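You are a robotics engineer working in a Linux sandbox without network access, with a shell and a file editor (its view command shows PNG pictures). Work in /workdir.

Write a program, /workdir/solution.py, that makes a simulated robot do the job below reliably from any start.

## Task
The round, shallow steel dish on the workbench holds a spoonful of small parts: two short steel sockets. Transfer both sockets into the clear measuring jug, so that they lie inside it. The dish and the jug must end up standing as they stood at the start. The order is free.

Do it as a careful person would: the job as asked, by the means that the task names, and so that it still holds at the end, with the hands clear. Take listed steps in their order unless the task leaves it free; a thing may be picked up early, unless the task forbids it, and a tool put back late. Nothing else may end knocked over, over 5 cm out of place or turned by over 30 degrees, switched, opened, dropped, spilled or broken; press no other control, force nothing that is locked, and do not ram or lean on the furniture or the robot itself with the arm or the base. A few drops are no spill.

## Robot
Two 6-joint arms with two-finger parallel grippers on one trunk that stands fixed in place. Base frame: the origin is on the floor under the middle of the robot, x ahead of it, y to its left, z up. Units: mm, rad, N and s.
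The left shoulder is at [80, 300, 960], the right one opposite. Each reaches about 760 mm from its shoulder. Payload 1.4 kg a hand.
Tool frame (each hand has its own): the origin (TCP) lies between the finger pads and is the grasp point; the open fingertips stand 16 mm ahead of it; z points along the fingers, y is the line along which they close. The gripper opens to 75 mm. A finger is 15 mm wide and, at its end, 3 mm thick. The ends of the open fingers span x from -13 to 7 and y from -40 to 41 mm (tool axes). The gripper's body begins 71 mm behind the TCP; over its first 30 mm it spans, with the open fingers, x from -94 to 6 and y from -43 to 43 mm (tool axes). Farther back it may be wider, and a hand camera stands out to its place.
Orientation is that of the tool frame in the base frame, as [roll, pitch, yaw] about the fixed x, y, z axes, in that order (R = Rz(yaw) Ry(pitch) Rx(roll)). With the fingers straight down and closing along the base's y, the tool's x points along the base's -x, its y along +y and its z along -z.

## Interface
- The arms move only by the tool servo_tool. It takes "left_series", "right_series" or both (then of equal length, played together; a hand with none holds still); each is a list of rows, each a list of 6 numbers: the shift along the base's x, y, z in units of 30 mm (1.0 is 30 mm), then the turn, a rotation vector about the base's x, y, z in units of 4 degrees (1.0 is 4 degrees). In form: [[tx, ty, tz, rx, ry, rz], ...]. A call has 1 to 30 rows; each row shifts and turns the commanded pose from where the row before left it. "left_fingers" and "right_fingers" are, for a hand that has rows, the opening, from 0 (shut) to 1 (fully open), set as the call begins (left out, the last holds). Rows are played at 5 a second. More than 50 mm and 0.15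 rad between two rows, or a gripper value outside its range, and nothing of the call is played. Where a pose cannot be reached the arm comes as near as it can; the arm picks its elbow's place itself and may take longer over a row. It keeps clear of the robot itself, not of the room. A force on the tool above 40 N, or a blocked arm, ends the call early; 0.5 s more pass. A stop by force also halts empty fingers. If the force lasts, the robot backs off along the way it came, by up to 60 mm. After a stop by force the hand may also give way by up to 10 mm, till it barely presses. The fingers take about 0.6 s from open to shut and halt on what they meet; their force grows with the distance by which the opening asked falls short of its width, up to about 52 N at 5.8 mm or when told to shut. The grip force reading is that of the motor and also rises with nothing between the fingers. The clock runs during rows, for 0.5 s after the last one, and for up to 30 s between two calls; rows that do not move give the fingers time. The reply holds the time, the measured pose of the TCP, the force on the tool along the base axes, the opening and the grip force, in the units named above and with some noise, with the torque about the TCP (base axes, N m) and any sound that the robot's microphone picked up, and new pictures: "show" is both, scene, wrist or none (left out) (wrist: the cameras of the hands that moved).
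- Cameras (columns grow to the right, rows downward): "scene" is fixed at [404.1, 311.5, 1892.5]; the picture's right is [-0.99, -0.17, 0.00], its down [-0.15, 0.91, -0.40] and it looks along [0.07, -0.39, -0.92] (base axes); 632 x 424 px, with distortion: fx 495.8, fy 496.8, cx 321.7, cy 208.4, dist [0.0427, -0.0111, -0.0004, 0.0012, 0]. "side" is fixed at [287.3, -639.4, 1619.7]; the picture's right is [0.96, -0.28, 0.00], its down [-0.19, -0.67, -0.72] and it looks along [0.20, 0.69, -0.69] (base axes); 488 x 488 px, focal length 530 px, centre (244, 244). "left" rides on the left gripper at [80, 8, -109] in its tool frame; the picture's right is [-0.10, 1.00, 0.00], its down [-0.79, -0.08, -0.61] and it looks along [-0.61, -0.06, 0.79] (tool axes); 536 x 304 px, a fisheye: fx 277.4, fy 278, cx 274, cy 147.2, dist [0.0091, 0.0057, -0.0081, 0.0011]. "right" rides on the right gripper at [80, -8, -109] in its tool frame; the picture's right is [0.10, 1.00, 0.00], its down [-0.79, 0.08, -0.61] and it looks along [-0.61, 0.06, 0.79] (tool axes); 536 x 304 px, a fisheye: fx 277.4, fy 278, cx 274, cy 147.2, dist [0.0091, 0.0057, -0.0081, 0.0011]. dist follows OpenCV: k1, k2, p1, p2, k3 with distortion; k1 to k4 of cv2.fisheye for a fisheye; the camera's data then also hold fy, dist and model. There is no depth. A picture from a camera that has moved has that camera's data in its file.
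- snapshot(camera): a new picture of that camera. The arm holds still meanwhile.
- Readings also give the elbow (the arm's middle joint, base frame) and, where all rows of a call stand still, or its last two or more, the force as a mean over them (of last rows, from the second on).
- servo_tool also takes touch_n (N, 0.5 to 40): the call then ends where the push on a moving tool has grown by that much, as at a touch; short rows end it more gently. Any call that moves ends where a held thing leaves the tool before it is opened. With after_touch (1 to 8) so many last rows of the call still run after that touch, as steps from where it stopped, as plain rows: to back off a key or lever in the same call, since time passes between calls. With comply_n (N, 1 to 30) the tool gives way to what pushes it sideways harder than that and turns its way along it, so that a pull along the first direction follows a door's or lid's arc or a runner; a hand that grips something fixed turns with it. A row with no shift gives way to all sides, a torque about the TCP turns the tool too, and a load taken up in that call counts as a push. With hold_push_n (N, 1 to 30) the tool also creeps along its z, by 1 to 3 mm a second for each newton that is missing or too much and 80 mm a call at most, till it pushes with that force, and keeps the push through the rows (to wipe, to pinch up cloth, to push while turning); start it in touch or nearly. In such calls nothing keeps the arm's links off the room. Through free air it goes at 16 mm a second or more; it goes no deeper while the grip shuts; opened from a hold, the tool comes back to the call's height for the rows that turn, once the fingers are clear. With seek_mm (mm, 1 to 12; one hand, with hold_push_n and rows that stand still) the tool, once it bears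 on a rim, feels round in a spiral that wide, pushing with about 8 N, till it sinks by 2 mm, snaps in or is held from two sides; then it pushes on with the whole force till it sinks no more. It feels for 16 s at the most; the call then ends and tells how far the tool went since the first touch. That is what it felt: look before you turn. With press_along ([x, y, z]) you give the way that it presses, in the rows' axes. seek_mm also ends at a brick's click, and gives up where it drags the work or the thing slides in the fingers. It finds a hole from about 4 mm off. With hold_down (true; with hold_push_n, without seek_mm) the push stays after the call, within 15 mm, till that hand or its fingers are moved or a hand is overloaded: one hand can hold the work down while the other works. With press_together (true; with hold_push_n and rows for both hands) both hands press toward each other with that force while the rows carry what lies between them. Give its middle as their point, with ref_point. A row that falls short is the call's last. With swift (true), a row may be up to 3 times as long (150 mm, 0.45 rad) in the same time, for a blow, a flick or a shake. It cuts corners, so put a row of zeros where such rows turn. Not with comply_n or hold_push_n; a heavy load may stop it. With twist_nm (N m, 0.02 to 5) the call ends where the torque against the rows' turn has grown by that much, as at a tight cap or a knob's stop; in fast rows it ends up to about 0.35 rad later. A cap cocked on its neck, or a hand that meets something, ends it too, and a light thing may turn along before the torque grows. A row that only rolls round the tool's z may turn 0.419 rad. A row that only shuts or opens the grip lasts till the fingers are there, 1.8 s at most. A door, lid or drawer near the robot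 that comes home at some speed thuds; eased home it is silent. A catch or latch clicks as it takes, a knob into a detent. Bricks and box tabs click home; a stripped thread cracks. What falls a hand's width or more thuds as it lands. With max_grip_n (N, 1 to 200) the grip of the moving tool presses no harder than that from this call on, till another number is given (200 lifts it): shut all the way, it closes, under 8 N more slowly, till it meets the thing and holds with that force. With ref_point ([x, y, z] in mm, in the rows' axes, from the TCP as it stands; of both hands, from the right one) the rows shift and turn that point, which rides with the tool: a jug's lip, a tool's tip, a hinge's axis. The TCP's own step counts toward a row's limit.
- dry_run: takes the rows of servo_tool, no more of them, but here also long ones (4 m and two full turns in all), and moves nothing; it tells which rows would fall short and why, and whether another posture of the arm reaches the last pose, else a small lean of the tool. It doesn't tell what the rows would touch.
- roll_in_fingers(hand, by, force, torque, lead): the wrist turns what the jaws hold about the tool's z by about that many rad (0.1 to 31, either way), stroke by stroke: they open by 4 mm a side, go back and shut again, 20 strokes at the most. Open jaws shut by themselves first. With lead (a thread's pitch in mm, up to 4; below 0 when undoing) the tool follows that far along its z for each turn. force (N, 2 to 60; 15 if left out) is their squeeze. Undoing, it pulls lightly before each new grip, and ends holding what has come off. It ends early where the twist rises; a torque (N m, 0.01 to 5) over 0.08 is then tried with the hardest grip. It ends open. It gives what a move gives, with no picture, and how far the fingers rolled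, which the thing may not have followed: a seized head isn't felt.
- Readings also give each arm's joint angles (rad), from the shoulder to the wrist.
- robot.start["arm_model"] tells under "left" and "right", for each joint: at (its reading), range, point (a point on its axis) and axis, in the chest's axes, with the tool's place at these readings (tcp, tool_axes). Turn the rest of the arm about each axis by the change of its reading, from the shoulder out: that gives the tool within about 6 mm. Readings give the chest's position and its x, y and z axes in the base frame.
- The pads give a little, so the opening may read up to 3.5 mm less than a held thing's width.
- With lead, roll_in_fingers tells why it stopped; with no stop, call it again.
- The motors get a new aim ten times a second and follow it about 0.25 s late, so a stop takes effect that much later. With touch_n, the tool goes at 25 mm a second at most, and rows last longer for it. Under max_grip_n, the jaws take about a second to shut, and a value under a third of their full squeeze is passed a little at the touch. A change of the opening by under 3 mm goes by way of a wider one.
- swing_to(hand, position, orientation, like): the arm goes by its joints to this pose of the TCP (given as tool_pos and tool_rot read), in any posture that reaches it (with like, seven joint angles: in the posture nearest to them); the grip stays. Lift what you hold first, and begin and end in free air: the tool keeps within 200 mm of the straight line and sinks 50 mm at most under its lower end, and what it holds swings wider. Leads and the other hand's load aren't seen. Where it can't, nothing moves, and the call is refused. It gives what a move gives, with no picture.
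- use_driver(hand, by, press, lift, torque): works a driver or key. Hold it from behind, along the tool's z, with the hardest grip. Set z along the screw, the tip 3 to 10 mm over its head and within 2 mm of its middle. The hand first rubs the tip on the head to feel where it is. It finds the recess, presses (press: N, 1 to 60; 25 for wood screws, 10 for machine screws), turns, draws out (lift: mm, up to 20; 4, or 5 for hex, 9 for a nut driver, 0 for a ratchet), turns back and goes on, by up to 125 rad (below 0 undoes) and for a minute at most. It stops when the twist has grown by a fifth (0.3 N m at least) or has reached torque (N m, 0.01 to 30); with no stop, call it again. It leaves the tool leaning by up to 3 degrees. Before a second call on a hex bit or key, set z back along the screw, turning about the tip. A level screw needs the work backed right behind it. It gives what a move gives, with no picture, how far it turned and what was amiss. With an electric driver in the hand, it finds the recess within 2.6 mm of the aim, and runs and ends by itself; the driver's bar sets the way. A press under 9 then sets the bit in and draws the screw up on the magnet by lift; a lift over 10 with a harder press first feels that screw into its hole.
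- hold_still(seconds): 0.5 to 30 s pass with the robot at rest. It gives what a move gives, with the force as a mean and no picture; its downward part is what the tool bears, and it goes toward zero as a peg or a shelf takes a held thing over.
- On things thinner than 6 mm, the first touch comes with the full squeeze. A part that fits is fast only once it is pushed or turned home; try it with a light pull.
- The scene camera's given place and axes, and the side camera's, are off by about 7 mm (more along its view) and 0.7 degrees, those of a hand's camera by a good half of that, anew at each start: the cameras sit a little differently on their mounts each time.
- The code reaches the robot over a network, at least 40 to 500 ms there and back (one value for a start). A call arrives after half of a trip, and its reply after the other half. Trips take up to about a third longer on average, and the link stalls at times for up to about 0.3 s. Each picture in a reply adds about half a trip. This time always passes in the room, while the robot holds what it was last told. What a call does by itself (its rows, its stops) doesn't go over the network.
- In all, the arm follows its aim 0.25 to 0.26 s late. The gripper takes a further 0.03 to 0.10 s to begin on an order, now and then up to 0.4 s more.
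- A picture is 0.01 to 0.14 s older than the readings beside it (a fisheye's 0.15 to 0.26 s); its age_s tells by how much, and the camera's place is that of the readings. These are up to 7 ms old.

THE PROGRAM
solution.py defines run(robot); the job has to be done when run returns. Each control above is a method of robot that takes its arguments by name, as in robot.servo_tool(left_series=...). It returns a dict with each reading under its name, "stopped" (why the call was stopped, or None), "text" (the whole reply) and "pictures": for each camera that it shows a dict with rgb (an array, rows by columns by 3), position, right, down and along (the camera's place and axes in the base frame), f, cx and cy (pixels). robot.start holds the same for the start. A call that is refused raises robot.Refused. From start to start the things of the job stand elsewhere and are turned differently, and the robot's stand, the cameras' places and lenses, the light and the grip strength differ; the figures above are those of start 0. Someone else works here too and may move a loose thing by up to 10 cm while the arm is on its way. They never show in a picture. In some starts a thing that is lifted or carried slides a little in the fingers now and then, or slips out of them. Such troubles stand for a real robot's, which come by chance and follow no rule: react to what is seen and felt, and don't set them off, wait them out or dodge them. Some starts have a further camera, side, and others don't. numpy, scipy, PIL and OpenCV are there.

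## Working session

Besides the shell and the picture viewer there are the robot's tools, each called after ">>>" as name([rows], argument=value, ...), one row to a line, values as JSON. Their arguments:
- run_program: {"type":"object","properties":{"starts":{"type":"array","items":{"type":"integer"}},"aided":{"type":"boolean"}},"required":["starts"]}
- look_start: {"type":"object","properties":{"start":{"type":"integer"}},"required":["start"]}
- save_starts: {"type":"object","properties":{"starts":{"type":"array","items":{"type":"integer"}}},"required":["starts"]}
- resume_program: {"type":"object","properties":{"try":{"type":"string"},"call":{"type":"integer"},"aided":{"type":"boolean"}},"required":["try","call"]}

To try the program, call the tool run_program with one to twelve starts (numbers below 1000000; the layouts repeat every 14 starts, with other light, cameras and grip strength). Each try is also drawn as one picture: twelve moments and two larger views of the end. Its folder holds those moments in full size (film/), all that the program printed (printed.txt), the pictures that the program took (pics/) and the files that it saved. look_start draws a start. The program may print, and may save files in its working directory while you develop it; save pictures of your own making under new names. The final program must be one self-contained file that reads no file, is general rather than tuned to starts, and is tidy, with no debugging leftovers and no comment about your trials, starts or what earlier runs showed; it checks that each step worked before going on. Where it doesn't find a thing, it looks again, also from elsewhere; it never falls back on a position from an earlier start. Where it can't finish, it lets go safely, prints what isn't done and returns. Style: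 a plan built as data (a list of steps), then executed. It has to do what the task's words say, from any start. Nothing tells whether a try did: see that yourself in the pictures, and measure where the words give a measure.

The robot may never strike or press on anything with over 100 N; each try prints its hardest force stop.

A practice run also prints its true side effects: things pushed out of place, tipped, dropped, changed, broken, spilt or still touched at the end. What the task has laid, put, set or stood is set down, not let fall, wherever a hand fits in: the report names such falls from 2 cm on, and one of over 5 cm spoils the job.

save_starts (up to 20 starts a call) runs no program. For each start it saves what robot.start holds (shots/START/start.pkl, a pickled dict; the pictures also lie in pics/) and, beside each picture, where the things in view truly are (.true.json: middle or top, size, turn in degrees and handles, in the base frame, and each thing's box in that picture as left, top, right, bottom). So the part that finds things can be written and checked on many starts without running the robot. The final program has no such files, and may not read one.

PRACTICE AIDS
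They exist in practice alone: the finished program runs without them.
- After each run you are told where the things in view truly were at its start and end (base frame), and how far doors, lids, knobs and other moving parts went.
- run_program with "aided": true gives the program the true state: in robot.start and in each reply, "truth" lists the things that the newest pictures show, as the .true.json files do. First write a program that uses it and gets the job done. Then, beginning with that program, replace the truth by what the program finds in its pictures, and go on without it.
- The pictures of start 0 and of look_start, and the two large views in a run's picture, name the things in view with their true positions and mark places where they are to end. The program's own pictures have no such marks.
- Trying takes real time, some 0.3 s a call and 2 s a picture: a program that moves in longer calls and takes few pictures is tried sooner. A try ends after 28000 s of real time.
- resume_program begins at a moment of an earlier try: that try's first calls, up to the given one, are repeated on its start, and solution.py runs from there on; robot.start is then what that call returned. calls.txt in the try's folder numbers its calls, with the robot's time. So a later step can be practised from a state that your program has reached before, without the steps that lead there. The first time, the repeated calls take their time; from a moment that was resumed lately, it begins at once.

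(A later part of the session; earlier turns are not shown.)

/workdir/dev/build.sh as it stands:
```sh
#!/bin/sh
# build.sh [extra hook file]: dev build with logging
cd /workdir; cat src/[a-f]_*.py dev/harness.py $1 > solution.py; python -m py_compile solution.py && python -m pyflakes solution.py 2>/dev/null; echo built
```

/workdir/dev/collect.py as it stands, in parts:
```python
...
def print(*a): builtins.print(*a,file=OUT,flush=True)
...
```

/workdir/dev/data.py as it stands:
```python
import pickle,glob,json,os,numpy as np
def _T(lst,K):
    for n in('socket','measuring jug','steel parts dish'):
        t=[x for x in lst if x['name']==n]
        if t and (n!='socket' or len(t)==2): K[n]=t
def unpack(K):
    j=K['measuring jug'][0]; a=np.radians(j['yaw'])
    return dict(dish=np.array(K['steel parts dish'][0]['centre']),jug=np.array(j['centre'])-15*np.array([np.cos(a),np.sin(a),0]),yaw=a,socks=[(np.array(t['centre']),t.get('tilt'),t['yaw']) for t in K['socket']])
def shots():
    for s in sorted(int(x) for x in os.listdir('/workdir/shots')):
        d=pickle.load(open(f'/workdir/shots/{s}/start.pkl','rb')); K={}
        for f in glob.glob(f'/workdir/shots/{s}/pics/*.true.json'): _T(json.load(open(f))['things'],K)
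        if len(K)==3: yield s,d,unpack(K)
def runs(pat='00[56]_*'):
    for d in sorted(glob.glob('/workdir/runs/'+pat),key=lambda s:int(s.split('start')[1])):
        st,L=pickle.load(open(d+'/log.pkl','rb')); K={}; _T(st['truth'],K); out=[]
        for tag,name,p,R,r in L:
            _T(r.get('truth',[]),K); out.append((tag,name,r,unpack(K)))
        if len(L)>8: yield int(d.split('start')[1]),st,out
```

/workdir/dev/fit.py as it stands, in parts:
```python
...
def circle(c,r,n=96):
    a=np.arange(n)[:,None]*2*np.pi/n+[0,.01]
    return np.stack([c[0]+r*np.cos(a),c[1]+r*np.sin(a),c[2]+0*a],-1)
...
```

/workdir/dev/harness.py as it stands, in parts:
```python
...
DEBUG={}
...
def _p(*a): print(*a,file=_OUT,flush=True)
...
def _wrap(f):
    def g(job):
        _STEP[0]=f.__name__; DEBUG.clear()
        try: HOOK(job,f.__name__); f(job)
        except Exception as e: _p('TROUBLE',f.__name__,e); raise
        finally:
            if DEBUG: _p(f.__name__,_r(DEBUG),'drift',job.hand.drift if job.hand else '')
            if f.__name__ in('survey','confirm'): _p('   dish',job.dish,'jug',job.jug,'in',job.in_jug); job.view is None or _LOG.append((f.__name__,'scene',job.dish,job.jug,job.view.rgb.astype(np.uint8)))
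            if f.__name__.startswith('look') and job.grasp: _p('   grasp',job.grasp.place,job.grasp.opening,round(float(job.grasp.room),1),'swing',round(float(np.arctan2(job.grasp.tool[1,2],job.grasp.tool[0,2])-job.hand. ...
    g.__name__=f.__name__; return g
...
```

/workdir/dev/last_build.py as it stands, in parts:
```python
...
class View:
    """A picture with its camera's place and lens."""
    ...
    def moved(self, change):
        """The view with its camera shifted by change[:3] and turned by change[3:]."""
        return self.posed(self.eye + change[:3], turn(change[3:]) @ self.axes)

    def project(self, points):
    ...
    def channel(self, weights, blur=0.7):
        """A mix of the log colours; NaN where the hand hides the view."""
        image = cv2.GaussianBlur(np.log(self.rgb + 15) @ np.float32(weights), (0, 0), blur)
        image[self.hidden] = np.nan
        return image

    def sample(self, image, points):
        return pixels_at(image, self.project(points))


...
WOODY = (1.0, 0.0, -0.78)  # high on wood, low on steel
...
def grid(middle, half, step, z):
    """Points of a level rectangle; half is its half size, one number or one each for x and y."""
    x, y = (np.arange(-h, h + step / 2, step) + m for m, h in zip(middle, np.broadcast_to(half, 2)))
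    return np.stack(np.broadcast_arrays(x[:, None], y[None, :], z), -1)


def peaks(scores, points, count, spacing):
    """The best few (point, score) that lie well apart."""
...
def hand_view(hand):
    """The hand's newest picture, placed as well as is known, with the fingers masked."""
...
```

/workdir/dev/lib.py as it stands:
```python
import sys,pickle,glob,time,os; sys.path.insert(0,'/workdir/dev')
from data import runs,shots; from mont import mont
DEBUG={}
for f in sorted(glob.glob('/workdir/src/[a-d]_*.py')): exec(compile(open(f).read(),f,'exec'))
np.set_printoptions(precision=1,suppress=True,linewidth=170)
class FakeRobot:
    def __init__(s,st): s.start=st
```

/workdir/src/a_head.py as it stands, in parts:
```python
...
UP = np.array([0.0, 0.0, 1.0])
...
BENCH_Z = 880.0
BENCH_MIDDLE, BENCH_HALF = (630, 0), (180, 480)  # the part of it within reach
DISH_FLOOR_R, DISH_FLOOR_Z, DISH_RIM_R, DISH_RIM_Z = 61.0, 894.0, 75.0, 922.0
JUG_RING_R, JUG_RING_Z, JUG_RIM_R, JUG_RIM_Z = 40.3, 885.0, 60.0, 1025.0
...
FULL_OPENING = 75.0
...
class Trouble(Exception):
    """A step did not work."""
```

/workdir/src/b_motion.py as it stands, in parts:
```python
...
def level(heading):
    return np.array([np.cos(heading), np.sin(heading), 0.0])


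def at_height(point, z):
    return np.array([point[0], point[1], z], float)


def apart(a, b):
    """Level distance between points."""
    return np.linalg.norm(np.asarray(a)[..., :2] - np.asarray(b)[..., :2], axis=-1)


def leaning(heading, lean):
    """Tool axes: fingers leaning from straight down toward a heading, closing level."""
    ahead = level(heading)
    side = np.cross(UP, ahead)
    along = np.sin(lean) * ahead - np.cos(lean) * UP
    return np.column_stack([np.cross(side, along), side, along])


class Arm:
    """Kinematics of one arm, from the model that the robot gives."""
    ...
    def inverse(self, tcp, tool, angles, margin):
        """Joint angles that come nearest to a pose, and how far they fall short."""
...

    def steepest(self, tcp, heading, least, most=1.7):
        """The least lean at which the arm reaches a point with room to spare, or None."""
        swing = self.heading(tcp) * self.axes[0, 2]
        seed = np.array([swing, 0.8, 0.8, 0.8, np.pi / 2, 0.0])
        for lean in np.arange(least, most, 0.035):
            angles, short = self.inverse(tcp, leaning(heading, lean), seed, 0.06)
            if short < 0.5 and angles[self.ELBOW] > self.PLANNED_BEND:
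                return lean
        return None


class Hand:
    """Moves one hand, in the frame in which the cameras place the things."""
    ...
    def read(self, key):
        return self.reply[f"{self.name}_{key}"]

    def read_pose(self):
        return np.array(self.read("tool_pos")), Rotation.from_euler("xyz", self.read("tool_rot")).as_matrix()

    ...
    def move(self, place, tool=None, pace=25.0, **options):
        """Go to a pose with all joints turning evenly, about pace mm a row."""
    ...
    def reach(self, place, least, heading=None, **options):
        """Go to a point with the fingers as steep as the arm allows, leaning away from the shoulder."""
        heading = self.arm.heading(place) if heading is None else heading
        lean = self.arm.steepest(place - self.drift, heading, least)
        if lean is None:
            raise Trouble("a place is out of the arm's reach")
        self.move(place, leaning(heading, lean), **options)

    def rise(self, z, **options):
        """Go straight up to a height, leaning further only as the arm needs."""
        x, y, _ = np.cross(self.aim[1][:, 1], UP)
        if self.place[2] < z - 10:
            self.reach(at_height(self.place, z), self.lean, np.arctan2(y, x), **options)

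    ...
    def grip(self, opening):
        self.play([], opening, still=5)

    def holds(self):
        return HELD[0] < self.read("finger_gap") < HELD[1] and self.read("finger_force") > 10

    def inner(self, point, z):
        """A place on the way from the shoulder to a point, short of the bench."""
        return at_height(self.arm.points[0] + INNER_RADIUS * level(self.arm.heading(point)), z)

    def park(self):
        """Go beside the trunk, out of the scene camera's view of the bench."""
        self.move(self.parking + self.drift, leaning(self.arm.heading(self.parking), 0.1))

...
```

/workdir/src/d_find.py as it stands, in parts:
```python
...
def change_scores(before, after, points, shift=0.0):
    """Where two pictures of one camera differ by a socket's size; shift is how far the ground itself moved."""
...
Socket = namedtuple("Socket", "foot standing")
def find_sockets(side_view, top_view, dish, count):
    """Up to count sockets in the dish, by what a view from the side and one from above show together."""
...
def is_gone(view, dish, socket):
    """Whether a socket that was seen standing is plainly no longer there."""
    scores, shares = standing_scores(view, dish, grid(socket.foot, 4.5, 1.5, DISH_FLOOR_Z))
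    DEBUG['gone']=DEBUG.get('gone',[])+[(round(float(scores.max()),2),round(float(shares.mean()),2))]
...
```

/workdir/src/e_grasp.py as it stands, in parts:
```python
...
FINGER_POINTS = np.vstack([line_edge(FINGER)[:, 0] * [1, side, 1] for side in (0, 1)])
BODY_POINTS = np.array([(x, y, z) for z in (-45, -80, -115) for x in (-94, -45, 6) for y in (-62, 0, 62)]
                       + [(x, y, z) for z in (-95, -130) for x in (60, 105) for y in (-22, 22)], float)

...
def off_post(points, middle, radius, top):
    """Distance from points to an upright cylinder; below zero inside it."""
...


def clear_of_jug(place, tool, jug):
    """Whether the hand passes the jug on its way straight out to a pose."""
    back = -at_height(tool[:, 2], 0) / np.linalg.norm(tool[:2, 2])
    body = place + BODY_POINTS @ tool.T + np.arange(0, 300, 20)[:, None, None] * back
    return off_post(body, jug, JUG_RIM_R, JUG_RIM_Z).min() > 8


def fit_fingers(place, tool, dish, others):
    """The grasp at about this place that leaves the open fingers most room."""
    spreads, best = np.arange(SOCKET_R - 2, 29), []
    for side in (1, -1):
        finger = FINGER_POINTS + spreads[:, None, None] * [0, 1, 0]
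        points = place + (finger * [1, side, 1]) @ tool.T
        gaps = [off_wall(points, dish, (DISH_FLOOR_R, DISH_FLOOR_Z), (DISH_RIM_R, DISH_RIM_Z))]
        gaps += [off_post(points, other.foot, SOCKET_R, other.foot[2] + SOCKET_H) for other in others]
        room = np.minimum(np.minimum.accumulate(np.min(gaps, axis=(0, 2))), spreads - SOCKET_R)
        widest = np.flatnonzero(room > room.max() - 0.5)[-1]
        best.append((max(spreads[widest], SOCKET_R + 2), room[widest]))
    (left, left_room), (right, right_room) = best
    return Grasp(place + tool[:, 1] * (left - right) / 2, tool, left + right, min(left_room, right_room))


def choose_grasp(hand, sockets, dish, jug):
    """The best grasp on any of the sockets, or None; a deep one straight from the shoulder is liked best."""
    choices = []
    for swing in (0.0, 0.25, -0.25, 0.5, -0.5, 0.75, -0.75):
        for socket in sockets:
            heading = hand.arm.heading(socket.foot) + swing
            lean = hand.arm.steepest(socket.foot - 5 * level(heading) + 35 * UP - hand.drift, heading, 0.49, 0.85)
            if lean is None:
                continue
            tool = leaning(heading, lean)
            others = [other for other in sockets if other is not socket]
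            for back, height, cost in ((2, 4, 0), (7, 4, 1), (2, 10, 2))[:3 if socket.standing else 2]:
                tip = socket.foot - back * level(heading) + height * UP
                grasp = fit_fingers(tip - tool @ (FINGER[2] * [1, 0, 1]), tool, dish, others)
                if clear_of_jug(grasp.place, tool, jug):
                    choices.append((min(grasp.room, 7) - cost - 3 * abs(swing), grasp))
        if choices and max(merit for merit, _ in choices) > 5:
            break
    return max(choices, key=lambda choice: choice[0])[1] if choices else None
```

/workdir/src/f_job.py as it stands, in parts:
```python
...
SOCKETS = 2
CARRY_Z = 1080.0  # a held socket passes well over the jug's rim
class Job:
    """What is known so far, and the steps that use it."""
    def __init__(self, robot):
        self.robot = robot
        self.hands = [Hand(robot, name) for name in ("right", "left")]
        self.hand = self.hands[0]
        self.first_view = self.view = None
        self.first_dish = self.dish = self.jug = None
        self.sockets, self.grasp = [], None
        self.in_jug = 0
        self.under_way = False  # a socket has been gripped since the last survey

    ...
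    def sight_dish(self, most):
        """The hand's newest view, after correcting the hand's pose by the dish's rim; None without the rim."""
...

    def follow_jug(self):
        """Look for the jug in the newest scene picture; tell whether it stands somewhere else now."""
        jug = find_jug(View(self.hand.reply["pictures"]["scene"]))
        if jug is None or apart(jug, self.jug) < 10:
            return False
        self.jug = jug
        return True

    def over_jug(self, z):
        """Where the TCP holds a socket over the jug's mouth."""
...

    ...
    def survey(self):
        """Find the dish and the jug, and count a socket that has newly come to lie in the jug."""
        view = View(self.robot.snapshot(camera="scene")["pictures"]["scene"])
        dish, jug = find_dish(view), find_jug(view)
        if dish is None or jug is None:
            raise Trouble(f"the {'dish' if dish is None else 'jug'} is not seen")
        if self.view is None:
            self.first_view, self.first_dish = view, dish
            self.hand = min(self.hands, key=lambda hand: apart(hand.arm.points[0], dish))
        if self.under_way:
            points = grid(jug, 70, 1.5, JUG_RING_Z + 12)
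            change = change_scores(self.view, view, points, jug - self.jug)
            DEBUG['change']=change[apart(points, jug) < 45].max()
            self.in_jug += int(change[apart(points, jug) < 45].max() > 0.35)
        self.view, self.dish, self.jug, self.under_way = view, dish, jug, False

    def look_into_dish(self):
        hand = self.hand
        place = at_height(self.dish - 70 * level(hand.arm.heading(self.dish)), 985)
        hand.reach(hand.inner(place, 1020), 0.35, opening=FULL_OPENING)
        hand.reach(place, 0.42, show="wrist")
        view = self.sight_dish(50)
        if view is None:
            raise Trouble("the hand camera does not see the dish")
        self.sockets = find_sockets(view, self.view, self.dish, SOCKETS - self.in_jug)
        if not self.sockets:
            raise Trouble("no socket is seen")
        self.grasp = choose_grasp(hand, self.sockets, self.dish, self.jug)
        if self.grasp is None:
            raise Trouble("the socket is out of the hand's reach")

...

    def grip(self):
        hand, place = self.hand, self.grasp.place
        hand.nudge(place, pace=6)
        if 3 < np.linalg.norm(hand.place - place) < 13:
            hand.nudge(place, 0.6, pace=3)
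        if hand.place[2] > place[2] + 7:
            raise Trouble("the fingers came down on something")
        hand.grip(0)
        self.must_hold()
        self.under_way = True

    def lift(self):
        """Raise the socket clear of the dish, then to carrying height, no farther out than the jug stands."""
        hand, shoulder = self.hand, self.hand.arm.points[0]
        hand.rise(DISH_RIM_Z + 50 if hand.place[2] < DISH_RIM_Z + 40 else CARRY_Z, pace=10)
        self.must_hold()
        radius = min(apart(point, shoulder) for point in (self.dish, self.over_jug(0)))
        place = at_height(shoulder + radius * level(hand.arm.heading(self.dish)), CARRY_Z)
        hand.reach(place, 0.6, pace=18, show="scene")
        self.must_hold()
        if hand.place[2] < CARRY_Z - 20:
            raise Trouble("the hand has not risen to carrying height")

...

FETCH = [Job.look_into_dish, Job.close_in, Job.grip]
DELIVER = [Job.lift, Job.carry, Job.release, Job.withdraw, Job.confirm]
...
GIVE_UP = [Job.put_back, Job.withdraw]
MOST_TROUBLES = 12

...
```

View /workdir/runs/014_start37/film.png

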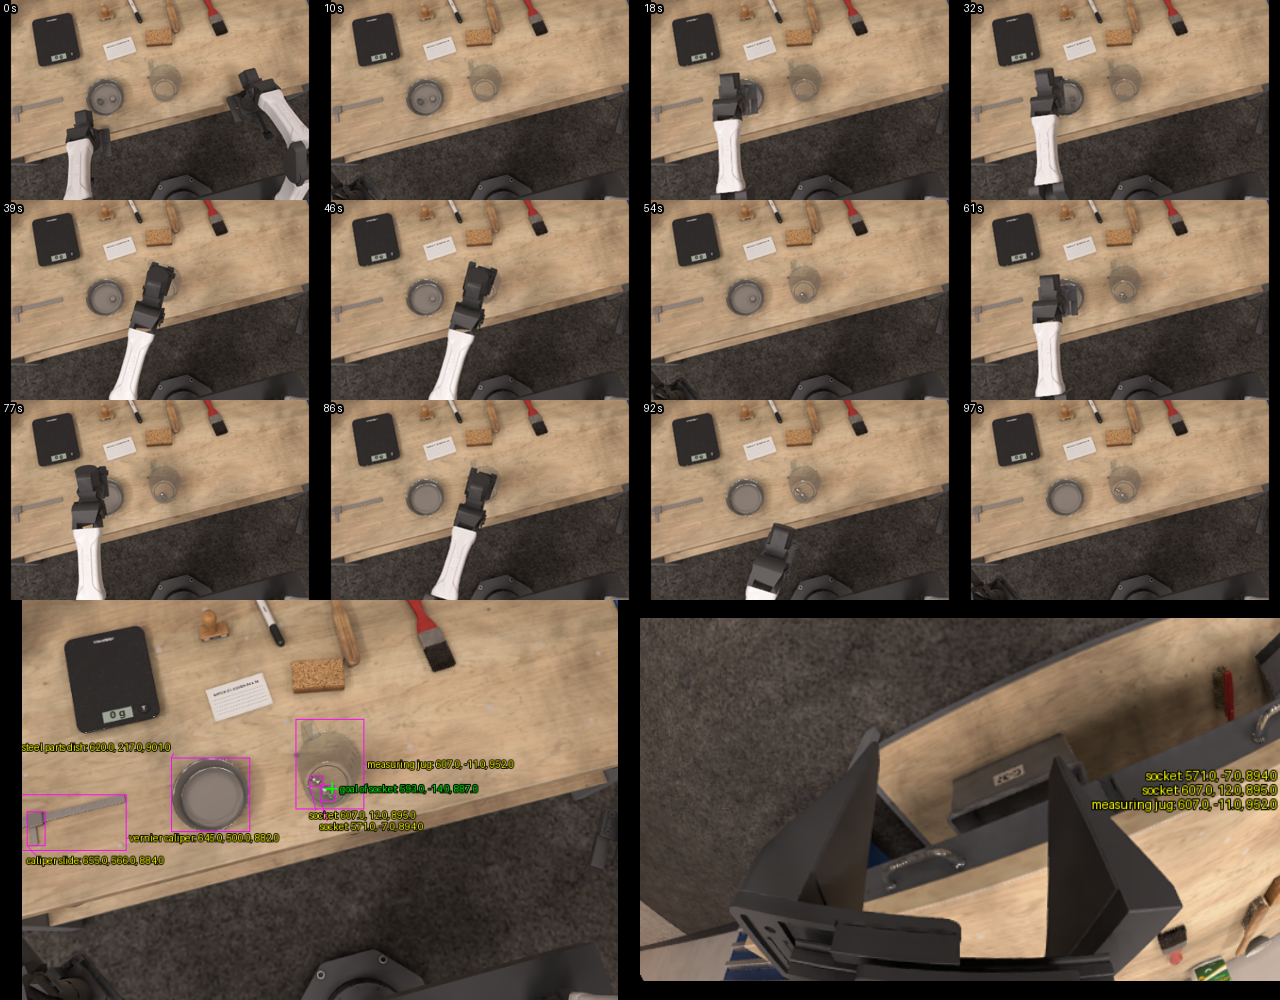

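```bash
cd /workdir/dev && cat > r2.py <<'E'
from lib import *
s,d,T=next(shots()); arm=Arm(d,'left')
for lean in (0.7,0.8,0.85,0.9,0.95,1.0,1.05):
    out=[]
    for bend in (0.75,0.65,0.56):
        lo,hi=500,800
        for _ in range(10):
            m=(lo+hi)/2; a,sh=arm.inverse(np.array([60+m,300,914.]),leaning(0,lean),np.array([0,.8,.8,.8,np.pi/2,0]),0.02)
            if sh<.5 and a[2]>bend: lo=m
            else: hi=m
        out.append(round(lo))
    t=leaning(0,lean)
    print(lean,round(np.degrees(lean)),out,'cam corner',t@[105,0,-95]+[0,0,914],'cam',t@[80,0,-109]+[0,0,914],'heel',t@[6,0,-50]+[0,0,914])
E
python r2.py; ls ../runs/014_start41/film; python - <<'E'
from PIL import Image
import glob
fs=sorted(glob.glob('/workdir/shots/[0-3]/pics/000_side.png'))+sorted(glob.glob('/workdir/shots/[0-1]/pics/000_scene.png'))
print(fs)
E
```

```text
0.7 40 [612, 618, 622] cam corner [-141.5    0.   919. ] cam [-131.4    0.   945.8] heel [-36.8   0.  948.4]
0.8 46 [637, 643, 647] cam corner [-141.3    0.   904.9] cam [-133.9    0.   932.6] heel [-40.    0.  944.5]
0.85 49 [649, 655, 659] cam corner [-140.7    0.   897.8] cam [-134.7    0.   925.8] heel [-41.5   0.  942.5]
0.9 52 [661, 667, 671] cam corner [-139.7    0.   890.8] cam [-135.1    0.   919.1] heel [-42.9   0.  940.4]
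0.95 54 [672, 678, 682] cam corner [-138.4    0.   883.9] cam [-135.2    0.   912.3] heel [-44.2   0.  938.2]
1.0 57 [683, 689, 693] cam corner [-136.7    0.   877. ] cam [-134.9    0.   905.6] heel [-45.3   0.  936. ]
1.05 60 [693, 699, 703] cam corner [-134.7    0.   870.2] cam [-134.4    0.   898.8] heel [-46.4   0.  933.7]
00_0s.png
01_16s.png
02_42s.png
03_57s.png
04_80s.png
05_98s.png
06_114s.png
07_131s.png
08_163s.png
09_188s.png
10_223s.png
11_242s.png
['/workdir/shots/0/pics/000_side.png', '/workdir/shots/1/pics/000_side.png', '/workdir/shots/2/pics/000_side.png', '/workdir/shots/3/pics/000_side.png', '/workdir/shots/0/pics/000_scene.png', '/workdir/shots/1/pics/000_scene.png']
```

```bash
cd /workdir/dev && cat > r3.py <<'E'
from lib import *
from PIL import Image
ims=[]
for s,d,T in shots():
    if 'side' not in d['pictures']: continue
    v=View(d['pictures']['side'])
    for name in('right','left'):
        h=Hand(FakeRobot(d),name); p,R=h.read_pose()
        c=v.project(p+R@[30,0,-70])
        if not(60<c[0]<430 and 60<c[1]<430): continue
        x0,y0=int(c[0])-60,int(c[1])-60; K=4
        im=cv2.resize(np.clip((v.rgb[y0:y0+120,x0:x0+120]/255)**0.55*255,0,255).astype(np.uint8),None,fx=K,fy=K,interpolation=cv2.INTER_CUBIC)
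        def P(q): return tuple(np.round((v.project(p+R@np.array(q,float))-[x0,y0]+.5)*K).astype(int))
        for z in(-95,-130):
            q=[(60,-22,z),(105,-22,z),(105,22,z),(60,22,z)]
            for a,b in zip(q,q[1:]+q[:1]): cv2.line(im,P(a),P(b),(255,0,0) if z==-95 else (255,160,0),1)
        cv2.circle(im,P((80,8 if name=='left' else -8,-109)),3,(0,255,0),-1); cv2.circle(im,P((0,0,0)),3,(0,255,255),-1)
        ims.append(im); break
    if len(ims)==6: break
Image.fromarray(np.vstack([np.hstack(ims[:3]),np.hstack(ims[3:6])])).save('m0.png'); print(len(ims))
E
python r3.py
```

```text
6
```

View /workdir/dev/m0.png

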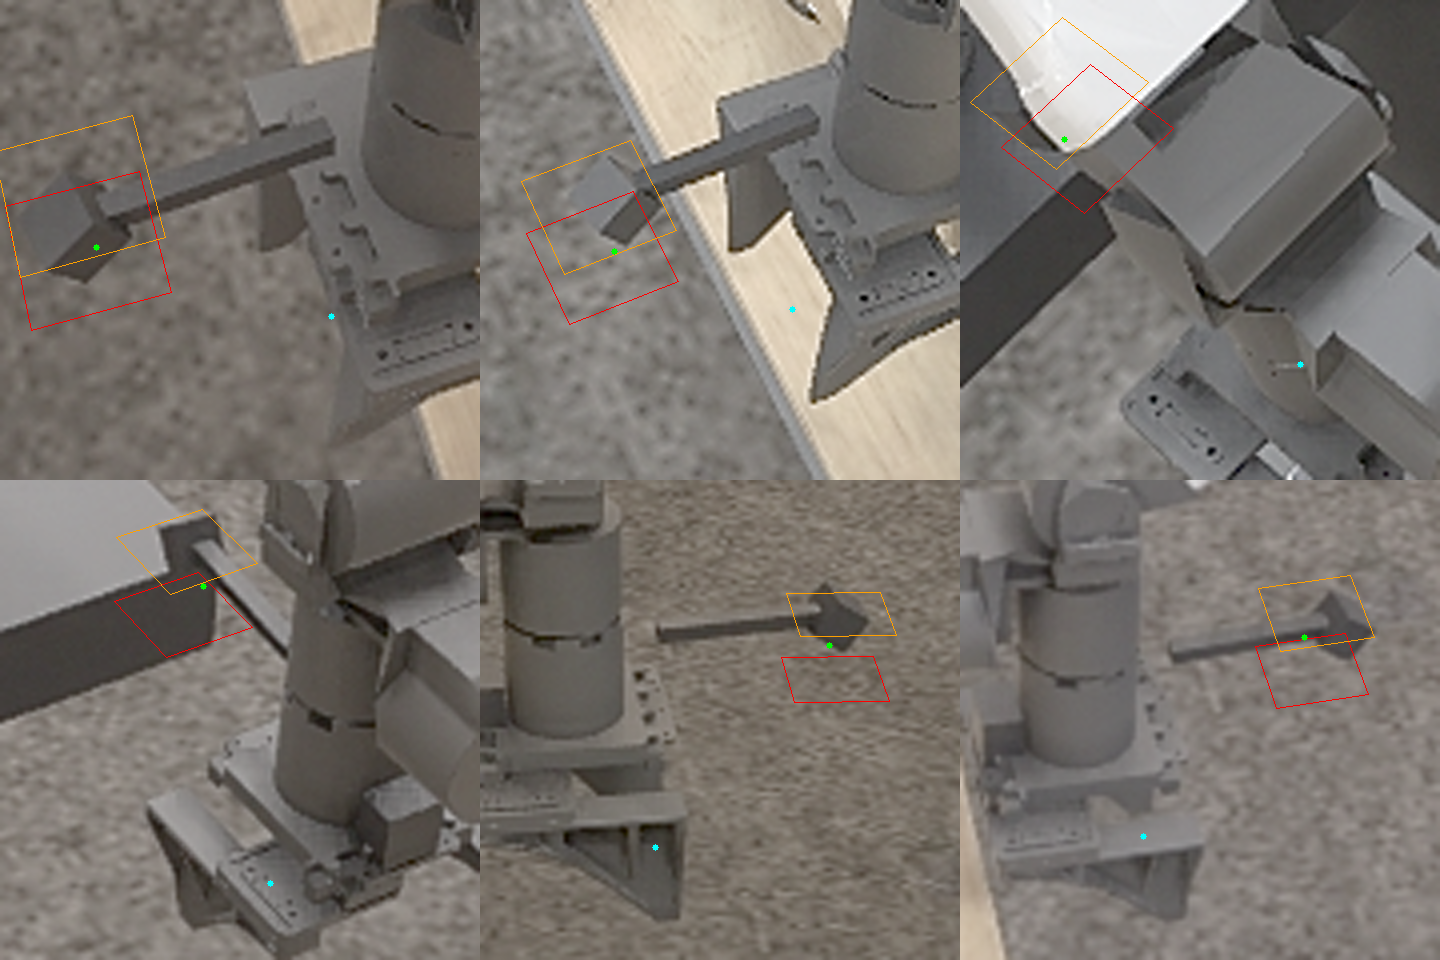

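```bash
cd /workdir/dev && cat > sl.py <<'E'
from lib import *
for d in sorted(glob.glob('/workdir/runs/'+sys.argv[1])):
    s,L=pickle.load(open(d+'/log.pkl','rb')); line=[]; out=[]
    for e in L:
        if e[1]!='left': continue
        r=e[4]
        if r['left_finger_force']>10:
            p=np.array(r['left_tool_pos']); R=Rotation.from_euler('xyz',r['left_tool_rot']).as_matrix()
            S=[np.array(t['centre']) for t in r.get('truth',[]) if t['name']=='socket']
            if S:
                q=(min(S,key=lambda c:np.linalg.norm(c-p))-p)@R
                line.append(f"{q[0]:.0f},{q[2]:.0f}/{r['left_finger_gap']:.1f}")
        elif line: out.append(' '.join(line)); line=[]
    print(d.split('start')[1],' | '.join(out))
E
python sl.py '014_*'; grep -h -i "leav\|left the\|slip" /workdir/runs/*/trace.txt /workdir/runs/010*/printed.txt | head -3 | cut -c1-300
```

```text
32 7,13/22.0 9,14/22.0 14,17/22.0 26,14/22.0 26,14/22.0 | 6,21/24.7 8,22/24.7 10,23/24.7 23,21/24.7 23,21/24.7
33 -1,-3/22.1 -1,-3/22.1 -4,-6/22.1 -4,-5/22.1 -4,-5/22.1 | 4,-2/20.2 4,-3/20.2 2,-4/20.2 1,-3/20.2 1,-3/20.2
34 -4,4/25.3 -3,4/25.2 -5,2/25.2 -8,3/25.2 -8,3/25.2 | -1,-0/22.7 -1,0/22.7 -3,-1/22.7 -5,-1/20.0 -4,-1/20.0
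35 -1,7/22.1 1,8/22.1 2,8/22.1 6,8/22.1 6,8/22.1 | 2,6/19.9 3,6/19.9 5,7/19.9 9,7/19.9 10,7/19.9
36 1,5/22.4 1,4/22.4 -1,1/22.4 -4,4/22.4 -3,4/22.4 | 3,2/20.1 4,1/20.1 1,-1/20.1 -2,1/20.1 -1,2/20.1
37 9,12/20.0 11,14/20.0 15,16/20.0 18,17/20.0 19,18/20.0 | 4,13/21.9 6,15/21.9 10,17/21.9 13,18/21.9 13,18/21.9
38 3,9/20.1 4,9/20.1 5,9/20.1 10,10/20.1 10,9/20.1 | 2,17/22.4 3,17/22.4 4,17/22.3 6,17/21.9 7,17/21.9
39 3,5/20.2 4,7/20.2 5,6/20.2 6,6/20.2 7,6/20.2 | -1,11/22.1 -1,11/22.1 5,16/22.1 11,20/21.6 11,20/21.6
40 4,13/20.2 9,20/20.2 14,22/20.2 22,20/20.2 22,20/20.2 | 6,13/22.2 6,14/22.2 10,16/22.2 18,15/22.2 19,16/22.2
41 3,5/22.0 4,5/22.0 17,15/21.6 18,15/21.6 17,16/21.6
42 2,2/19.9 4,2/19.8 3,2/19.8 6,2/19.8 7,3/19.8 | -1,9/22.1 -0,9/22.1 -1,8/22.1 3,11/22.0 4,11/22.0
44 4,13/21.9 5,14/21.9 9,15/21.9 20,13/21.9 21,12/21.9 | -0,22/22.0 1,23/22.0 3,23/22.0 14,22/22.0 14,21/22.0
lift 75.5 [646.8 116.8 977.2] trail [0. 0. 0.] F [-1.8, 0.9, -0.1] gap 0.1 stopped in row 7 (left hand): the held thing left the tool; the commanded pose is now the measured one None [([617.0, 167.0, 905.0], 90), ([651.0, 118.0, 904.0], 90)]
lift 91.3 [615.2 263.9 978.6] trail [0. 0. 0.] F [0.7, -0.4, -0.6] gap 0.0 stopped in row 7 (left hand): the held thing left the tool; the commanded pose is now the measured one None [([588.0, 236.0, 905.0], 90), ([633.0, 257.0, 904.0], 90)]
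lift 71.6 [653.8 157.8 953.7] trail [0. 0. 0.] F [-1.2, -0.6, -0.1] gap 0.1 stopped in row 7 (left hand): the held thing left the tool; the commanded pose is now the measured one None [([672.0, 154.0, 908.0], 0), ([694.0, 215.0, 904.0], 80)]
```

```bash
cd /workdir/dev && python - <<'E'
from lib import *
for n in (27,30):
    st,L=pickle.load(open(f'/workdir/runs/010_start{n}/log.pkl','rb'))
    k=[i for i,e in enumerate(L) if e[4].get('left_finger_force',0)>10 and e[4]['left_finger_gap']<10]
    for i in range(k[0]-3,k[0]+1):
        r=L[i][4]; print(n,L[i][0],r['clock'],r['left_tool_pos'],r['left_tool_rot'][1],r['left_finger_gap'],r.get('stopped'),r.get('heard'),[(t['centre'],t['tilt']) for t in r.get('truth',[]) if t['name']=='socket'])
E
```

```text
27 near 64.2 [660.0, 160.3, 953.2] 0.74 49.9 None None [([676.0, 153.0, 908.0], 0), ([694.0, 215.0, 904.0], 80)]
27 at 66.7 [672.8, 152.2, 923.4] 0.75 49.9 None None [([676.0, 153.0, 908.0], 0), ([694.0, 215.0, 904.0], 80)]
27 shut 68.9 [676.0, 150.8, 921.5] 0.759 22.1 None None [([679.0, 153.0, 908.0], 0), ([694.0, 215.0, 904.0], 80)]
27 lift 71.6 [653.8, 157.8, 953.7] 0.698 0.1 stopped in row 7 (left hand): the held thing left the tool; the commanded pose is now the measured one None [([672.0, 154.0, 908.0], 0), ([694.0, 215.0, 904.0], 80)]
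30 near 18.4 [595.7, 47.1, 953.1] 0.674 49.9 None None [([610.0, 39.0, 908.0], 0), ([610.0, 89.0, 908.0], 0)]
30 at 20.8 [606.8, 40.0, 925.3] 0.677 49.9 None None [([610.0, 39.0, 908.0], 0), ([611.0, 92.0, 908.0], 0)]
30 shut 22.9 [608.1, 39.4, 922.6] 0.682 24.9 None None [([613.0, 43.0, 908.0], 2), ([611.0, 92.0, 908.0], 0)]
30 lift 25.1 [595.0, 46.4, 973.8] 0.655 0.4 None None [([593.0, 65.0, 919.0], 1), ([611.0, 92.0, 908.0], 0)]
```

```bash
cd /workdir && python - <<'E'
p='src/b_motion.py'; s=open(p).read()
s=s.replace('''    def steepest(self, tcp, heading, least, most=1.7):''','''    def steepest(self, tcp, heading, least, most=1.7, bend=PLANNED_BEND):''')
s=s.replace('''angles[self.ELBOW] > self.PLANNED_BEND''','''angles[self.ELBOW] > bend''')
open(p,'w').write(s)

p='src/d_find.py'; s=open(p).read()
s=s.rstrip('\n')+'''


# ---------------------------------------------------------------- a socket on the bench

STRAY_Z = BENCH_Z + 11  # the middle of a socket that lies there


def lone_spot(scores, points, allowed):
    """The best (point, score) among spots of a socket's size with nothing like them close around."""
    offsets = grid((0, 0), 36, apart(points[0, 0], points[0, 1]), 0.0)
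    ring = np.uint8(np.abs(apart(offsets, (0, 0)) - 33) < 3)
    around = cv2.filter2D(scores ** 2, -1, ring / ring.sum(), borderType=cv2.BORDER_REPLICATE)
    return peaks(np.where(allowed, scores - np.sqrt(np.abs(around)), 0), points, 1, 0)[0]


def find_stray(before, after, dishes, jugs):
    """A socket that has come to lie on the bench between two views of one camera; None if none is seen."""
    points = grid(BENCH_MIDDLE, BENCH_HALF, 2.0, STRAY_Z)
    taken = [apart(points, dish) < DISH_RIM_R + 10 for dish in dishes]
    taken += [apart(points, jug) < JUG_RIM_R for jug in jugs]
    free = ~np.any(taken, 0)
    middle, score = lone_spot(change_scores(before, after, points) * free, points, free)
    DEBUG['stray']=(middle,score)
    return Socket(at_height(middle, BENCH_Z), False) if score > 0.35 else None


def spot_stray(view, near):
    """Where a close view shows steel on the wood about a place; None if it does not."""
    points = grid(near, 70, 1.5, STRAY_Z)
    wood = view.sample(view.channel(WOODY), points)
    steel = np.tanh(np.nan_to_num(np.maximum(np.nanmedian(wood) - wood, 0)) / 0.15)
    steel = cv2.GaussianBlur(steel.astype(np.float32), (0, 0), 7 / 1.5)
    middle, score = lone_spot(steel, points, apart(points, near) < 35)
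    DEBUG['spot']=DEBUG.get('spot',[])+[(middle-near,score)]
    return middle if score > 0.3 else None


'''
open(p,'w').write(s)

p='src/e_grasp.py'; s=open(p).read()
old=s[s.index('def clear_of_jug'):s.index('def fit_fingers')]
s=s.replace(old,'''def is_clear(hand, place, tool, dish, jug):
    """Whether the hand's body clears the bench and the dish at a pose, and the jug on its way out to it."""
    body = place + BODY_POINTS @ tool.T
    way = body - np.arange(0, 300, 20)[:, None, None] * level(hand.arm.heading(place))
    return min(body[:, 2].min() - BENCH_Z, off_post(body, dish, DISH_RIM_R, DISH_RIM_Z).min(),
               off_post(way, jug, JUG_RIM_R, JUG_RIM_Z).min()) > 8


''')
s=s.replace('''BODY_POINTS = np.array([(x, y, z) for z in (-45, -80, -115) for x in (-94, -45, 6) for y in (-62, 0, 62)]
                       + [(x, y, z) for z in (-95, -130) for x in (60, 105) for y in (-22, 22)], float)''',
'''GRIPPER = [(x, y, z) for z in (-50, -80, -115) for x in (-94, -45, 6) for y in (-62, 0, 62)]
CAMERA = [(x, y, z) for x, z in ((50, -115), (90, -102), (102, -118), (83, -132)) for y in (-22, 22)]
BODY_POINTS = np.array(GRIPPER + CAMERA, float)''')
old=s[s.index('            lean = hand.arm.steepest'):s.index('            if lean is None')]
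s=s.replace(old,'''            tcp = socket.foot - 8 * level(heading) + 30 * UP - hand.drift
            lean = (hand.arm.steepest(tcp, heading, 0.49, 0.9)
                    or hand.arm.steepest(tcp - 10 * UP, heading, 0.87, 1.05, bend=0.62))
''')
s=s.replace("if clear_of_jug(grasp.place, tool, jug):","if is_clear(hand, grasp.place, tool, dish, jug):")
open(p,'w').write(s)

p='src/f_job.py'; s=open(p).read()
s=s.replace('''        self.first_view = self.view = None
        self.first_dish = self.dish = self.jug = None
        self.sockets, self.grasp = [], None
''','''        self.first = None  # the first survey's view, dish and jug
        self.view = self.dish = self.jug = None
        self.sockets, self.on_bench, self.grasp = [], False, None
''')
s=s.replace('''        if self.view is None:
            self.first_view, self.first_dish = view, dish
            self.hand = min(self.hands, key=lambda hand: apart(hand.arm.points[0], dish))
''','''        self.first = self.first or (view, dish, jug)
''')
old=s[s.index('    def look_into_dish'):s.index('    def grip(self)')]
s=s.replace(old,'''    def look_for_sockets(self):
        """Look into the dish, from other sides too if it seems empty, and last on the bench."""
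        hand = self.hand = min(self.hands, key=lambda hand: apart(hand.arm.points[0], self.dish))
        hand.reach(hand.inner(self.dish, 1020), 0.35, opening=FULL_OPENING)
        dish_seen = self.on_bench = False
        for swing, back in ((0.0, 70), (0.4, 55), (-0.4, 85)):
            heading = hand.arm.heading(self.dish) + swing
            place = at_height(self.dish - back * level(heading), 985)
            if is_clear(hand, place, leaning(heading, 0.6), self.dish, self.jug):
                hand.reach(place, 0.42, heading, show="wrist")
                view = self.sight_dish(50)
                dish_seen |= view is not None
                self.sockets = find_sockets(view, self.view, self.dish, SOCKETS - self.in_jug) if view else []
                if self.sockets:
                    return
        if not dish_seen:
            raise Trouble("the hand camera does not see the dish")
        view, dish, jug = self.first
        stray = find_stray(view, self.view, (dish, self.dish), (jug, self.jug))
        if stray is None:
            raise Trouble("no socket is seen, in the dish or on the bench")
        self.sockets, self.on_bench = [stray], True

    def plan_grasp(self):
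        """Choose the grasp, and bring the hand that makes it to a place short of a socket on the bench."""
        looking = self.hand
        for hand in [looking] + [other for other in self.hands if other is not looking and self.on_bench]:
            self.grasp = choose_grasp(hand, self.sockets, self.dish, self.jug)
            if self.grasp:
                break
        else:
            raise Trouble("the socket is out of the hands' reach")
        if self.on_bench:
            looking.reach(looking.inner(looking.place, 1020), 0.35)
            if hand is not looking:
                looking.park()
                self.hand, hand.drift = hand, looking.drift
            hand.reach(hand.inner(self.grasp.place, 1020), 0.35, opening=FULL_OPENING)
            hand.reach(self.grasp.place - 60 * level(hand.arm.heading(self.grasp.place)) + 85 * UP, 0.42, show="wrist")
            self.sight_stray()

    def close_in(self):
        """Come down by stages, each time correcting the hand's pose and checking that nothing has moved."""
        hand, grasp = self.hand, self.grasp
        ahead = np.cross(grasp.tool[:, 1], UP)
        for back, up in ((35, 60), (13, 37)):
            hand.move(grasp.place - back * ahead + up * UP, grasp.tool, pace=12, opening=grasp.opening, show="wrist")
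            if self.on_bench:
                self.sight_stray()
                continue
            view = self.sight_dish(22) or hand_view(hand)
            if any(is_gone(view, self.dish, socket) for socket in self.sockets):
                raise Trouble("a socket is no longer where it was seen")

''')
s=s.replace('''    def follow_jug(self):''','''    def sight_stray(self):
        """Correct the hand's place by where its camera sees the socket on the bench."""
        foot = self.sockets[0].foot
        seen = spot_stray(hand_view(self.hand), foot)
        if seen is None:
            raise Trouble("the hand camera does not see the socket on the bench")
        self.hand.drift = self.hand.drift + at_height(foot - seen, 0)

    def follow_jug(self):''')
s=s.replace('''        radius = min(apart(point, shoulder) for point in (self.dish, self.over_jug(0)))
        place = at_height(shoulder + radius * level(hand.arm.heading(self.dish)), CARRY_Z)
''','''        below = self.grasp.place if self.on_bench else self.dish
        radius = min(apart(point, shoulder) for point in (below, self.over_jug(0)))
        place = at_height(shoulder + radius * level(hand.arm.heading(below)), CARRY_Z)
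''')
s=s.replace("FETCH = [Job.look_into_dish, Job.close_in, Job.grip]","FETCH = [Job.look_for_sockets, Job.plan_grasp, Job.close_in, Job.grip]")
s=s.replace("MOST_TROUBLES = 12","MOST_TROUBLES = 14")
open(p,'w').write(s)
p='dev/harness.py'; s=open(p).read()
s=s.replace("f.__name__.startswith('look') and job.grasp","f.__name__=='plan_grasp' and job.grasp")
open(p,'w').write(s)
E
cat > dev/hook_dish.py <<'E'

_N=[0]; _rng=np.random.default_rng(int(_t.time()))
def HOOK(job,name):
    h=job.hand
    if name=='lift' and _N[0]<5 and h.holds() and _rng.random()<0.85:
        _N[0]+=1
        h.rise(_rng.choice([945,965,990,1040]),pace=12); h.grip(32); h.grip(0); _p('STAGED drop at',h.place)
        raise Trouble('staged drop')
E
sh dev/build.sh dev/hook_dish.py
```

```text
built
```

>>> run_program(starts=[41,45,46,47,48,52], aided=true)

```text
start 41: the program ran to its end; ended at 393 s after 154 calls; force stops 0; side effects: none; picture: runs/015_start41/film.png
truly, at the start (base frame, mm): socket middle [671.0, 145.0, 908.0], turned -180.0 degrees; measuring jug middle [683.0, -118.0, 952.0], turned -95.0 degrees; socket middle [671.0, 195.0, 908.0], turned -180.0 degrees; steel parts dish middle [681.0, 170.0, 901.0], turned 180.0 degrees; vernier caliper middle [645.0, 500.0, 882.0], turned -90.0 degrees; caliper slide middle [655.0, 566.0, 884.0], slid to 20.0 (shut 0.0, open 150.0); parts scale tare button middle [840.0, 315.0, 899.0], slid to -0.0 (shut 0.0, open 2.0); middle workbench drawer middle [745.0, -50.0, 755.0], slid to 0.0 (shut 0.0, open 565.0)
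truly, at the end (base frame, mm): socket middle [727.0, 154.0, 905.0], turned -103.0 degrees; measuring jug middle [682.0, -117.0, 952.0], turned -94.0 degrees; socket middle [676.0, -95.0, 894.0], turned 58.0 degrees; vernier caliper middle [645.0, 500.0, 882.0], turned -90.0 degrees; caliper slide middle [655.0, 566.0, 884.0], slid to 20.0 (shut 0.0, open 150.0)
truly, parts that move: caliper slide slides from 0 (shut) to 150 (open) mm: 20 at the start, 20 to 20 on the way, 20 at the end; parts scale tare button slides from 0 (shut) to 2 (open) mm: -0 at the start, -0 to -0 on the way, -0 at the end; middle workbench drawer slides from 0 (shut) to 565 (open) mm: 0 at the start, 0 to 0 on the way, 0 at the end; left workbench drawer slides from 0 (shut) to 565 (open) mm: 0 at the start, 0 to 0 on the way, 0 at the end
lift: staged drop
close_in: a socket is no longer where it was seen
grip: no socket is between the fingers
close_in: a socket is no longer where it was seen
close_in: a socket is no longer where it was seen
close_in: a socket is no longer where it was seen
lift: staged drop
close_in: a socket is no longer where it was seen
grip: no socket is between the fingers
grip: no socket is between the fingers
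grip: no socket is between the fingers
close_in: a socket is no longer where it was seen
close_in: a socket is no longer where it was seen
close_in: a socket is no longer where it was seen
Not done: pick up the second socket; put the second socket into the jug.

start 45: the program ran to its end; ended at 256 s after 111 calls; force stops 0; side effects: none; picture: runs/015_start45/film.png
truly, at the start (base frame, mm): socket middle [586.0, 195.0, 908.0], turned -180.0 degrees; measuring jug middle [610.0, 33.0, 952.0], turned -34.0 degrees; socket middle [586.0, 245.0, 908.0], turned -180.0 degrees; steel parts dish middle [596.0, 220.0, 901.0], turned 180.0 degrees; vernier caliper middle [695.0, 550.0, 882.0], turned -90.0 degrees; caliper slide middle [705.0, 616.0, 884.0], slid to 20.0 (shut 0.0, open 150.0)
truly, at the end (base frame, mm): socket middle [621.0, 38.0, 895.0], turned 69.0 degrees; measuring jug middle [610.0, 33.0, 952.0], turned -34.0 degrees; socket middle [595.0, 45.0, 899.0], turned 158.0 degrees; steel parts dish middle [596.0, 220.0, 901.0], turned 180.0 degrees
truly, parts that move: caliper slide slides from 0 (shut) to 150 (open) mm: 20 at the start, 20 to 20 on the way, 20 at the end; parts scale tare button slides from 0 (shut) to 2 (open) mm: -0 at the start, -0 to -0 on the way, -0 at the end; middle workbench drawer slides from 0 (shut) to 565 (open) mm: 0 at the start, 0 to 0 on the way, 0 at the end; left workbench drawer slides from 0 (shut) to 565 (open) mm: 0 at the start, 0 to 0 on the way, 0 at the end
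lift: staged drop
lift: staged drop
lift: staged drop
lift: staged drop
lift: staged drop
Both sockets lie in the jug.

start 46: the program ran to its end; ended at 226 s after 99 calls; force stops 0; side effects: none; picture: runs/015_start46/film.png
truly, at the start (base frame, mm): socket middle [589.0, 95.0, 908.0], turned -180.0 degrees; measuring jug middle [612.0, -165.0, 952.0], turned 178.0 degrees; socket middle [589.0, 145.0, 908.0], turned -180.0 degrees; steel parts dish middle [599.0, 120.0, 901.0], turned 180.0 degrees; vernier caliper middle [695.0, 450.0, 882.0], turned -90.0 degrees; caliper slide middle [705.0, 516.0, 884.0], slid to 20.0 (shut 0.0, open 150.0); sanding block middle [805.0, -150.0, 895.0], turned -100.0 degrees
truly, at the end (base frame, mm): socket middle [604.0, -145.0, 895.0], turned 103.0 degrees; measuring jug middle [612.0, -164.0, 952.0], turned 179.0 degrees; socket middle [645.0, -189.0, 894.0], turned 24.0 degrees; caliper slide middle [705.0, 516.0, 884.0], slid to 20.0 (shut 0.0, open 150.0); vernier caliper middle [695.0, 450.0, 882.0], turned -90.0 degrees
truly, parts that move: caliper slide slides from 0 (shut) to 150 (open) mm: 20 at the start, 20 to 20 on the way, 20 at the end; parts scale tare button slides from 0 (shut) to 2 (open) mm: -0 at the start, -0 to -0 on the way, -0 at the end; middle workbench drawer slides from 0 (shut) to 565 (open) mm: 0 at the start, 0 to 0 on the way, 0 at the end; left workbench drawer slides from 0 (shut) to 565 (open) mm: 0 at the start, 0 to 0 on the way, 0 at the end
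lift: staged drop
lift: staged drop
lift: staged drop
lift: staged drop
lift: staged drop
Both sockets lie in the jug.

start 47: the program ran to its end; ended at 261 s after 120 calls; force stops 0; side effects: none; picture: runs/015_start47/film.png
truly, at the start (base frame, mm): socket middle [610.0, 242.0, 908.0], turned -180.0 degrees; measuring jug middle [565.0, 75.0, 952.0], turned -39.0 degrees; socket middle [610.0, 292.0, 908.0], turned -180.0 degrees; steel parts dish middle [620.0, 267.0, 901.0], turned 180.0 degrees; vernier caliper middle [645.0, 550.0, 882.0], turned -90.0 degrees; caliper slide middle [655.0, 616.0, 884.0], slid to 20.0 (shut 0.0, open 150.0)
truly, at the end (base frame, mm): socket middle [556.0, 79.0, 895.0], turned -9.0 degrees; measuring jug middle [565.0, 75.0, 952.0], turned -39.0 degrees; socket middle [524.0, 94.0, 894.0], turned -4.0 degrees; steel parts dish middle [620.0, 267.0, 901.0], turned 180.0 degrees; vernier caliper middle [645.0, 550.0, 882.0], turned -90.0 degrees; caliper slide middle [655.0, 616.0, 884.0], slid to 20.0 (shut 0.0, open 150.0)
truly, parts that move: caliper slide slides from 0 (shut) to 150 (open) mm: 20 at the start, 20 to 20 on the way, 20 at the end; parts scale tare button slides from 0 (shut) to 2 (open) mm: -0 at the start, -0 to -0 on the way, -0 at the end; middle workbench drawer slides from 0 (shut) to 565 (open) mm: 0 at the start, 0 to 0 on the way, 0 at the end; left workbench drawer slides from 0 (shut) to 565 (open) mm: 0 at the start, 0 to 0 on the way, 0 at the end
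lift: staged drop
lift: staged drop
grip: the fingers came down on something
lift: staged drop
lift: staged drop
lift: staged drop
Both sockets lie in the jug.

start 48: the program ran to its end; ended at 401 s after 158 calls; force stops 0; side effects: none; picture: runs/015_start48/film.png
truly, at the start (base frame, mm): socket middle [618.0, 95.0, 908.0], turned -180.0 degrees; measuring jug middle [667.0, -123.0, 952.0], turned -87.0 degrees; socket middle [618.0, 145.0, 908.0], turned -180.0 degrees; steel parts dish middle [628.0, 120.0, 901.0], turned 180.0 degrees; vernier caliper middle [695.0, 450.0, 882.0], turned -90.0 degrees; caliper slide middle [705.0, 516.0, 884.0], slid to 20.0 (shut 0.0, open 150.0)
truly, at the end (base frame, mm): socket middle [595.0, 111.0, 905.0], turned 134.0 degrees; measuring jug middle [667.0, -123.0, 952.0], turned -87.0 degrees; socket middle [669.0, 134.0, 904.0], turned 81.0 degrees
truly, parts that move: caliper slide slides from 0 (shut) to 150 (open) mm: 20 at the start, 20 to 20 on the way, 20 at the end; parts scale tare button slides from 0 (shut) to 2 (open) mm: -0 at the start, -0 to -0 on the way, -0 at the end; middle workbench drawer slides from 0 (shut) to 565 (open) mm: 0 at the start, 0 to 0 on the way, 0 at the end; left workbench drawer slides from 0 (shut) to 565 (open) mm: 0 at the start, 0 to 0 on the way, 0 at the end
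lift: staged drop
lift: staged drop
lift: staged drop
grip: no socket is between the fingers
grip: no socket is between the fingers
lift: staged drop
close_in: a socket is no longer where it was seen
close_in: a socket is no longer where it was seen
close_in: a socket is no longer where it was seen
close_in: a socket is no longer where it was seen
close_in: a socket is no longer where it was seen
close_in: a socket is no longer where it was seen
close_in: a socket is no longer where it was seen
lift: staged drop
Not done: pick up the first socket; put the first socket into the jug; pick up the second socket; put the second socket into the jug.

start 52: the program ran to its end; ended at 262 s after 109 calls; force stops 0; side effects: none; picture: runs/015_start52/film.png
truly, at the start (base frame, mm): socket middle [640.0, 95.0, 908.0], turned -180.0 degrees; measuring jug middle [616.0, -163.0, 952.0], turned 102.0 degrees; socket middle [640.0, 145.0, 908.0], turned -180.0 degrees; steel parts dish middle [650.0, 120.0, 901.0], turned 180.0 degrees; vernier caliper middle [645.0, 450.0, 882.0], turned -90.0 degrees; caliper slide middle [655.0, 516.0, 884.0], slid to 20.0 (shut 0.0, open 150.0); middle workbench drawer middle [745.0, -100.0, 755.0], slid to 0.0 (shut 0.0, open 565.0); left workbench drawer middle [745.0, 505.0, 755.0], slid to 0.0 (shut 0.0, open 565.0); parts scale tare button middle [840.0, 265.0, 899.0], slid to -0.0 (shut 0.0, open 2.0)
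truly, at the end (base frame, mm): socket middle [617.0, -186.0, 895.0], turned 116.0 degrees; measuring jug middle [615.0, -162.0, 952.0], turned 102.0 degrees; socket middle [624.0, -153.0, 894.0], turned 161.0 degrees; caliper slide middle [655.0, 516.0, 884.0], slid to 20.0 (shut 0.0, open 150.0); vernier caliper middle [645.0, 450.0, 882.0], turned -90.0 degrees
truly, parts that move: caliper slide slides from 0 (shut) to 150 (open) mm: 20 at the start, 20 to 20 on the way, 20 at the end; middle workbench drawer slides from 0 (shut) to 565 (open) mm: 0 at the start, 0 to 0 on the way, 0 at the end; left workbench drawer slides from 0 (shut) to 565 (open) mm: 0 at the start, 0 to 0 on the way, 0 at the end; parts scale tare button slides from 0 (shut) to 2 (open) mm: -0 at the start, -0 to -0 on the way, -0 at the end
lift: staged drop
lift: staged drop
lift: staged drop
lift: staged drop
lift: staged drop
Both sockets lie in the jug.
```

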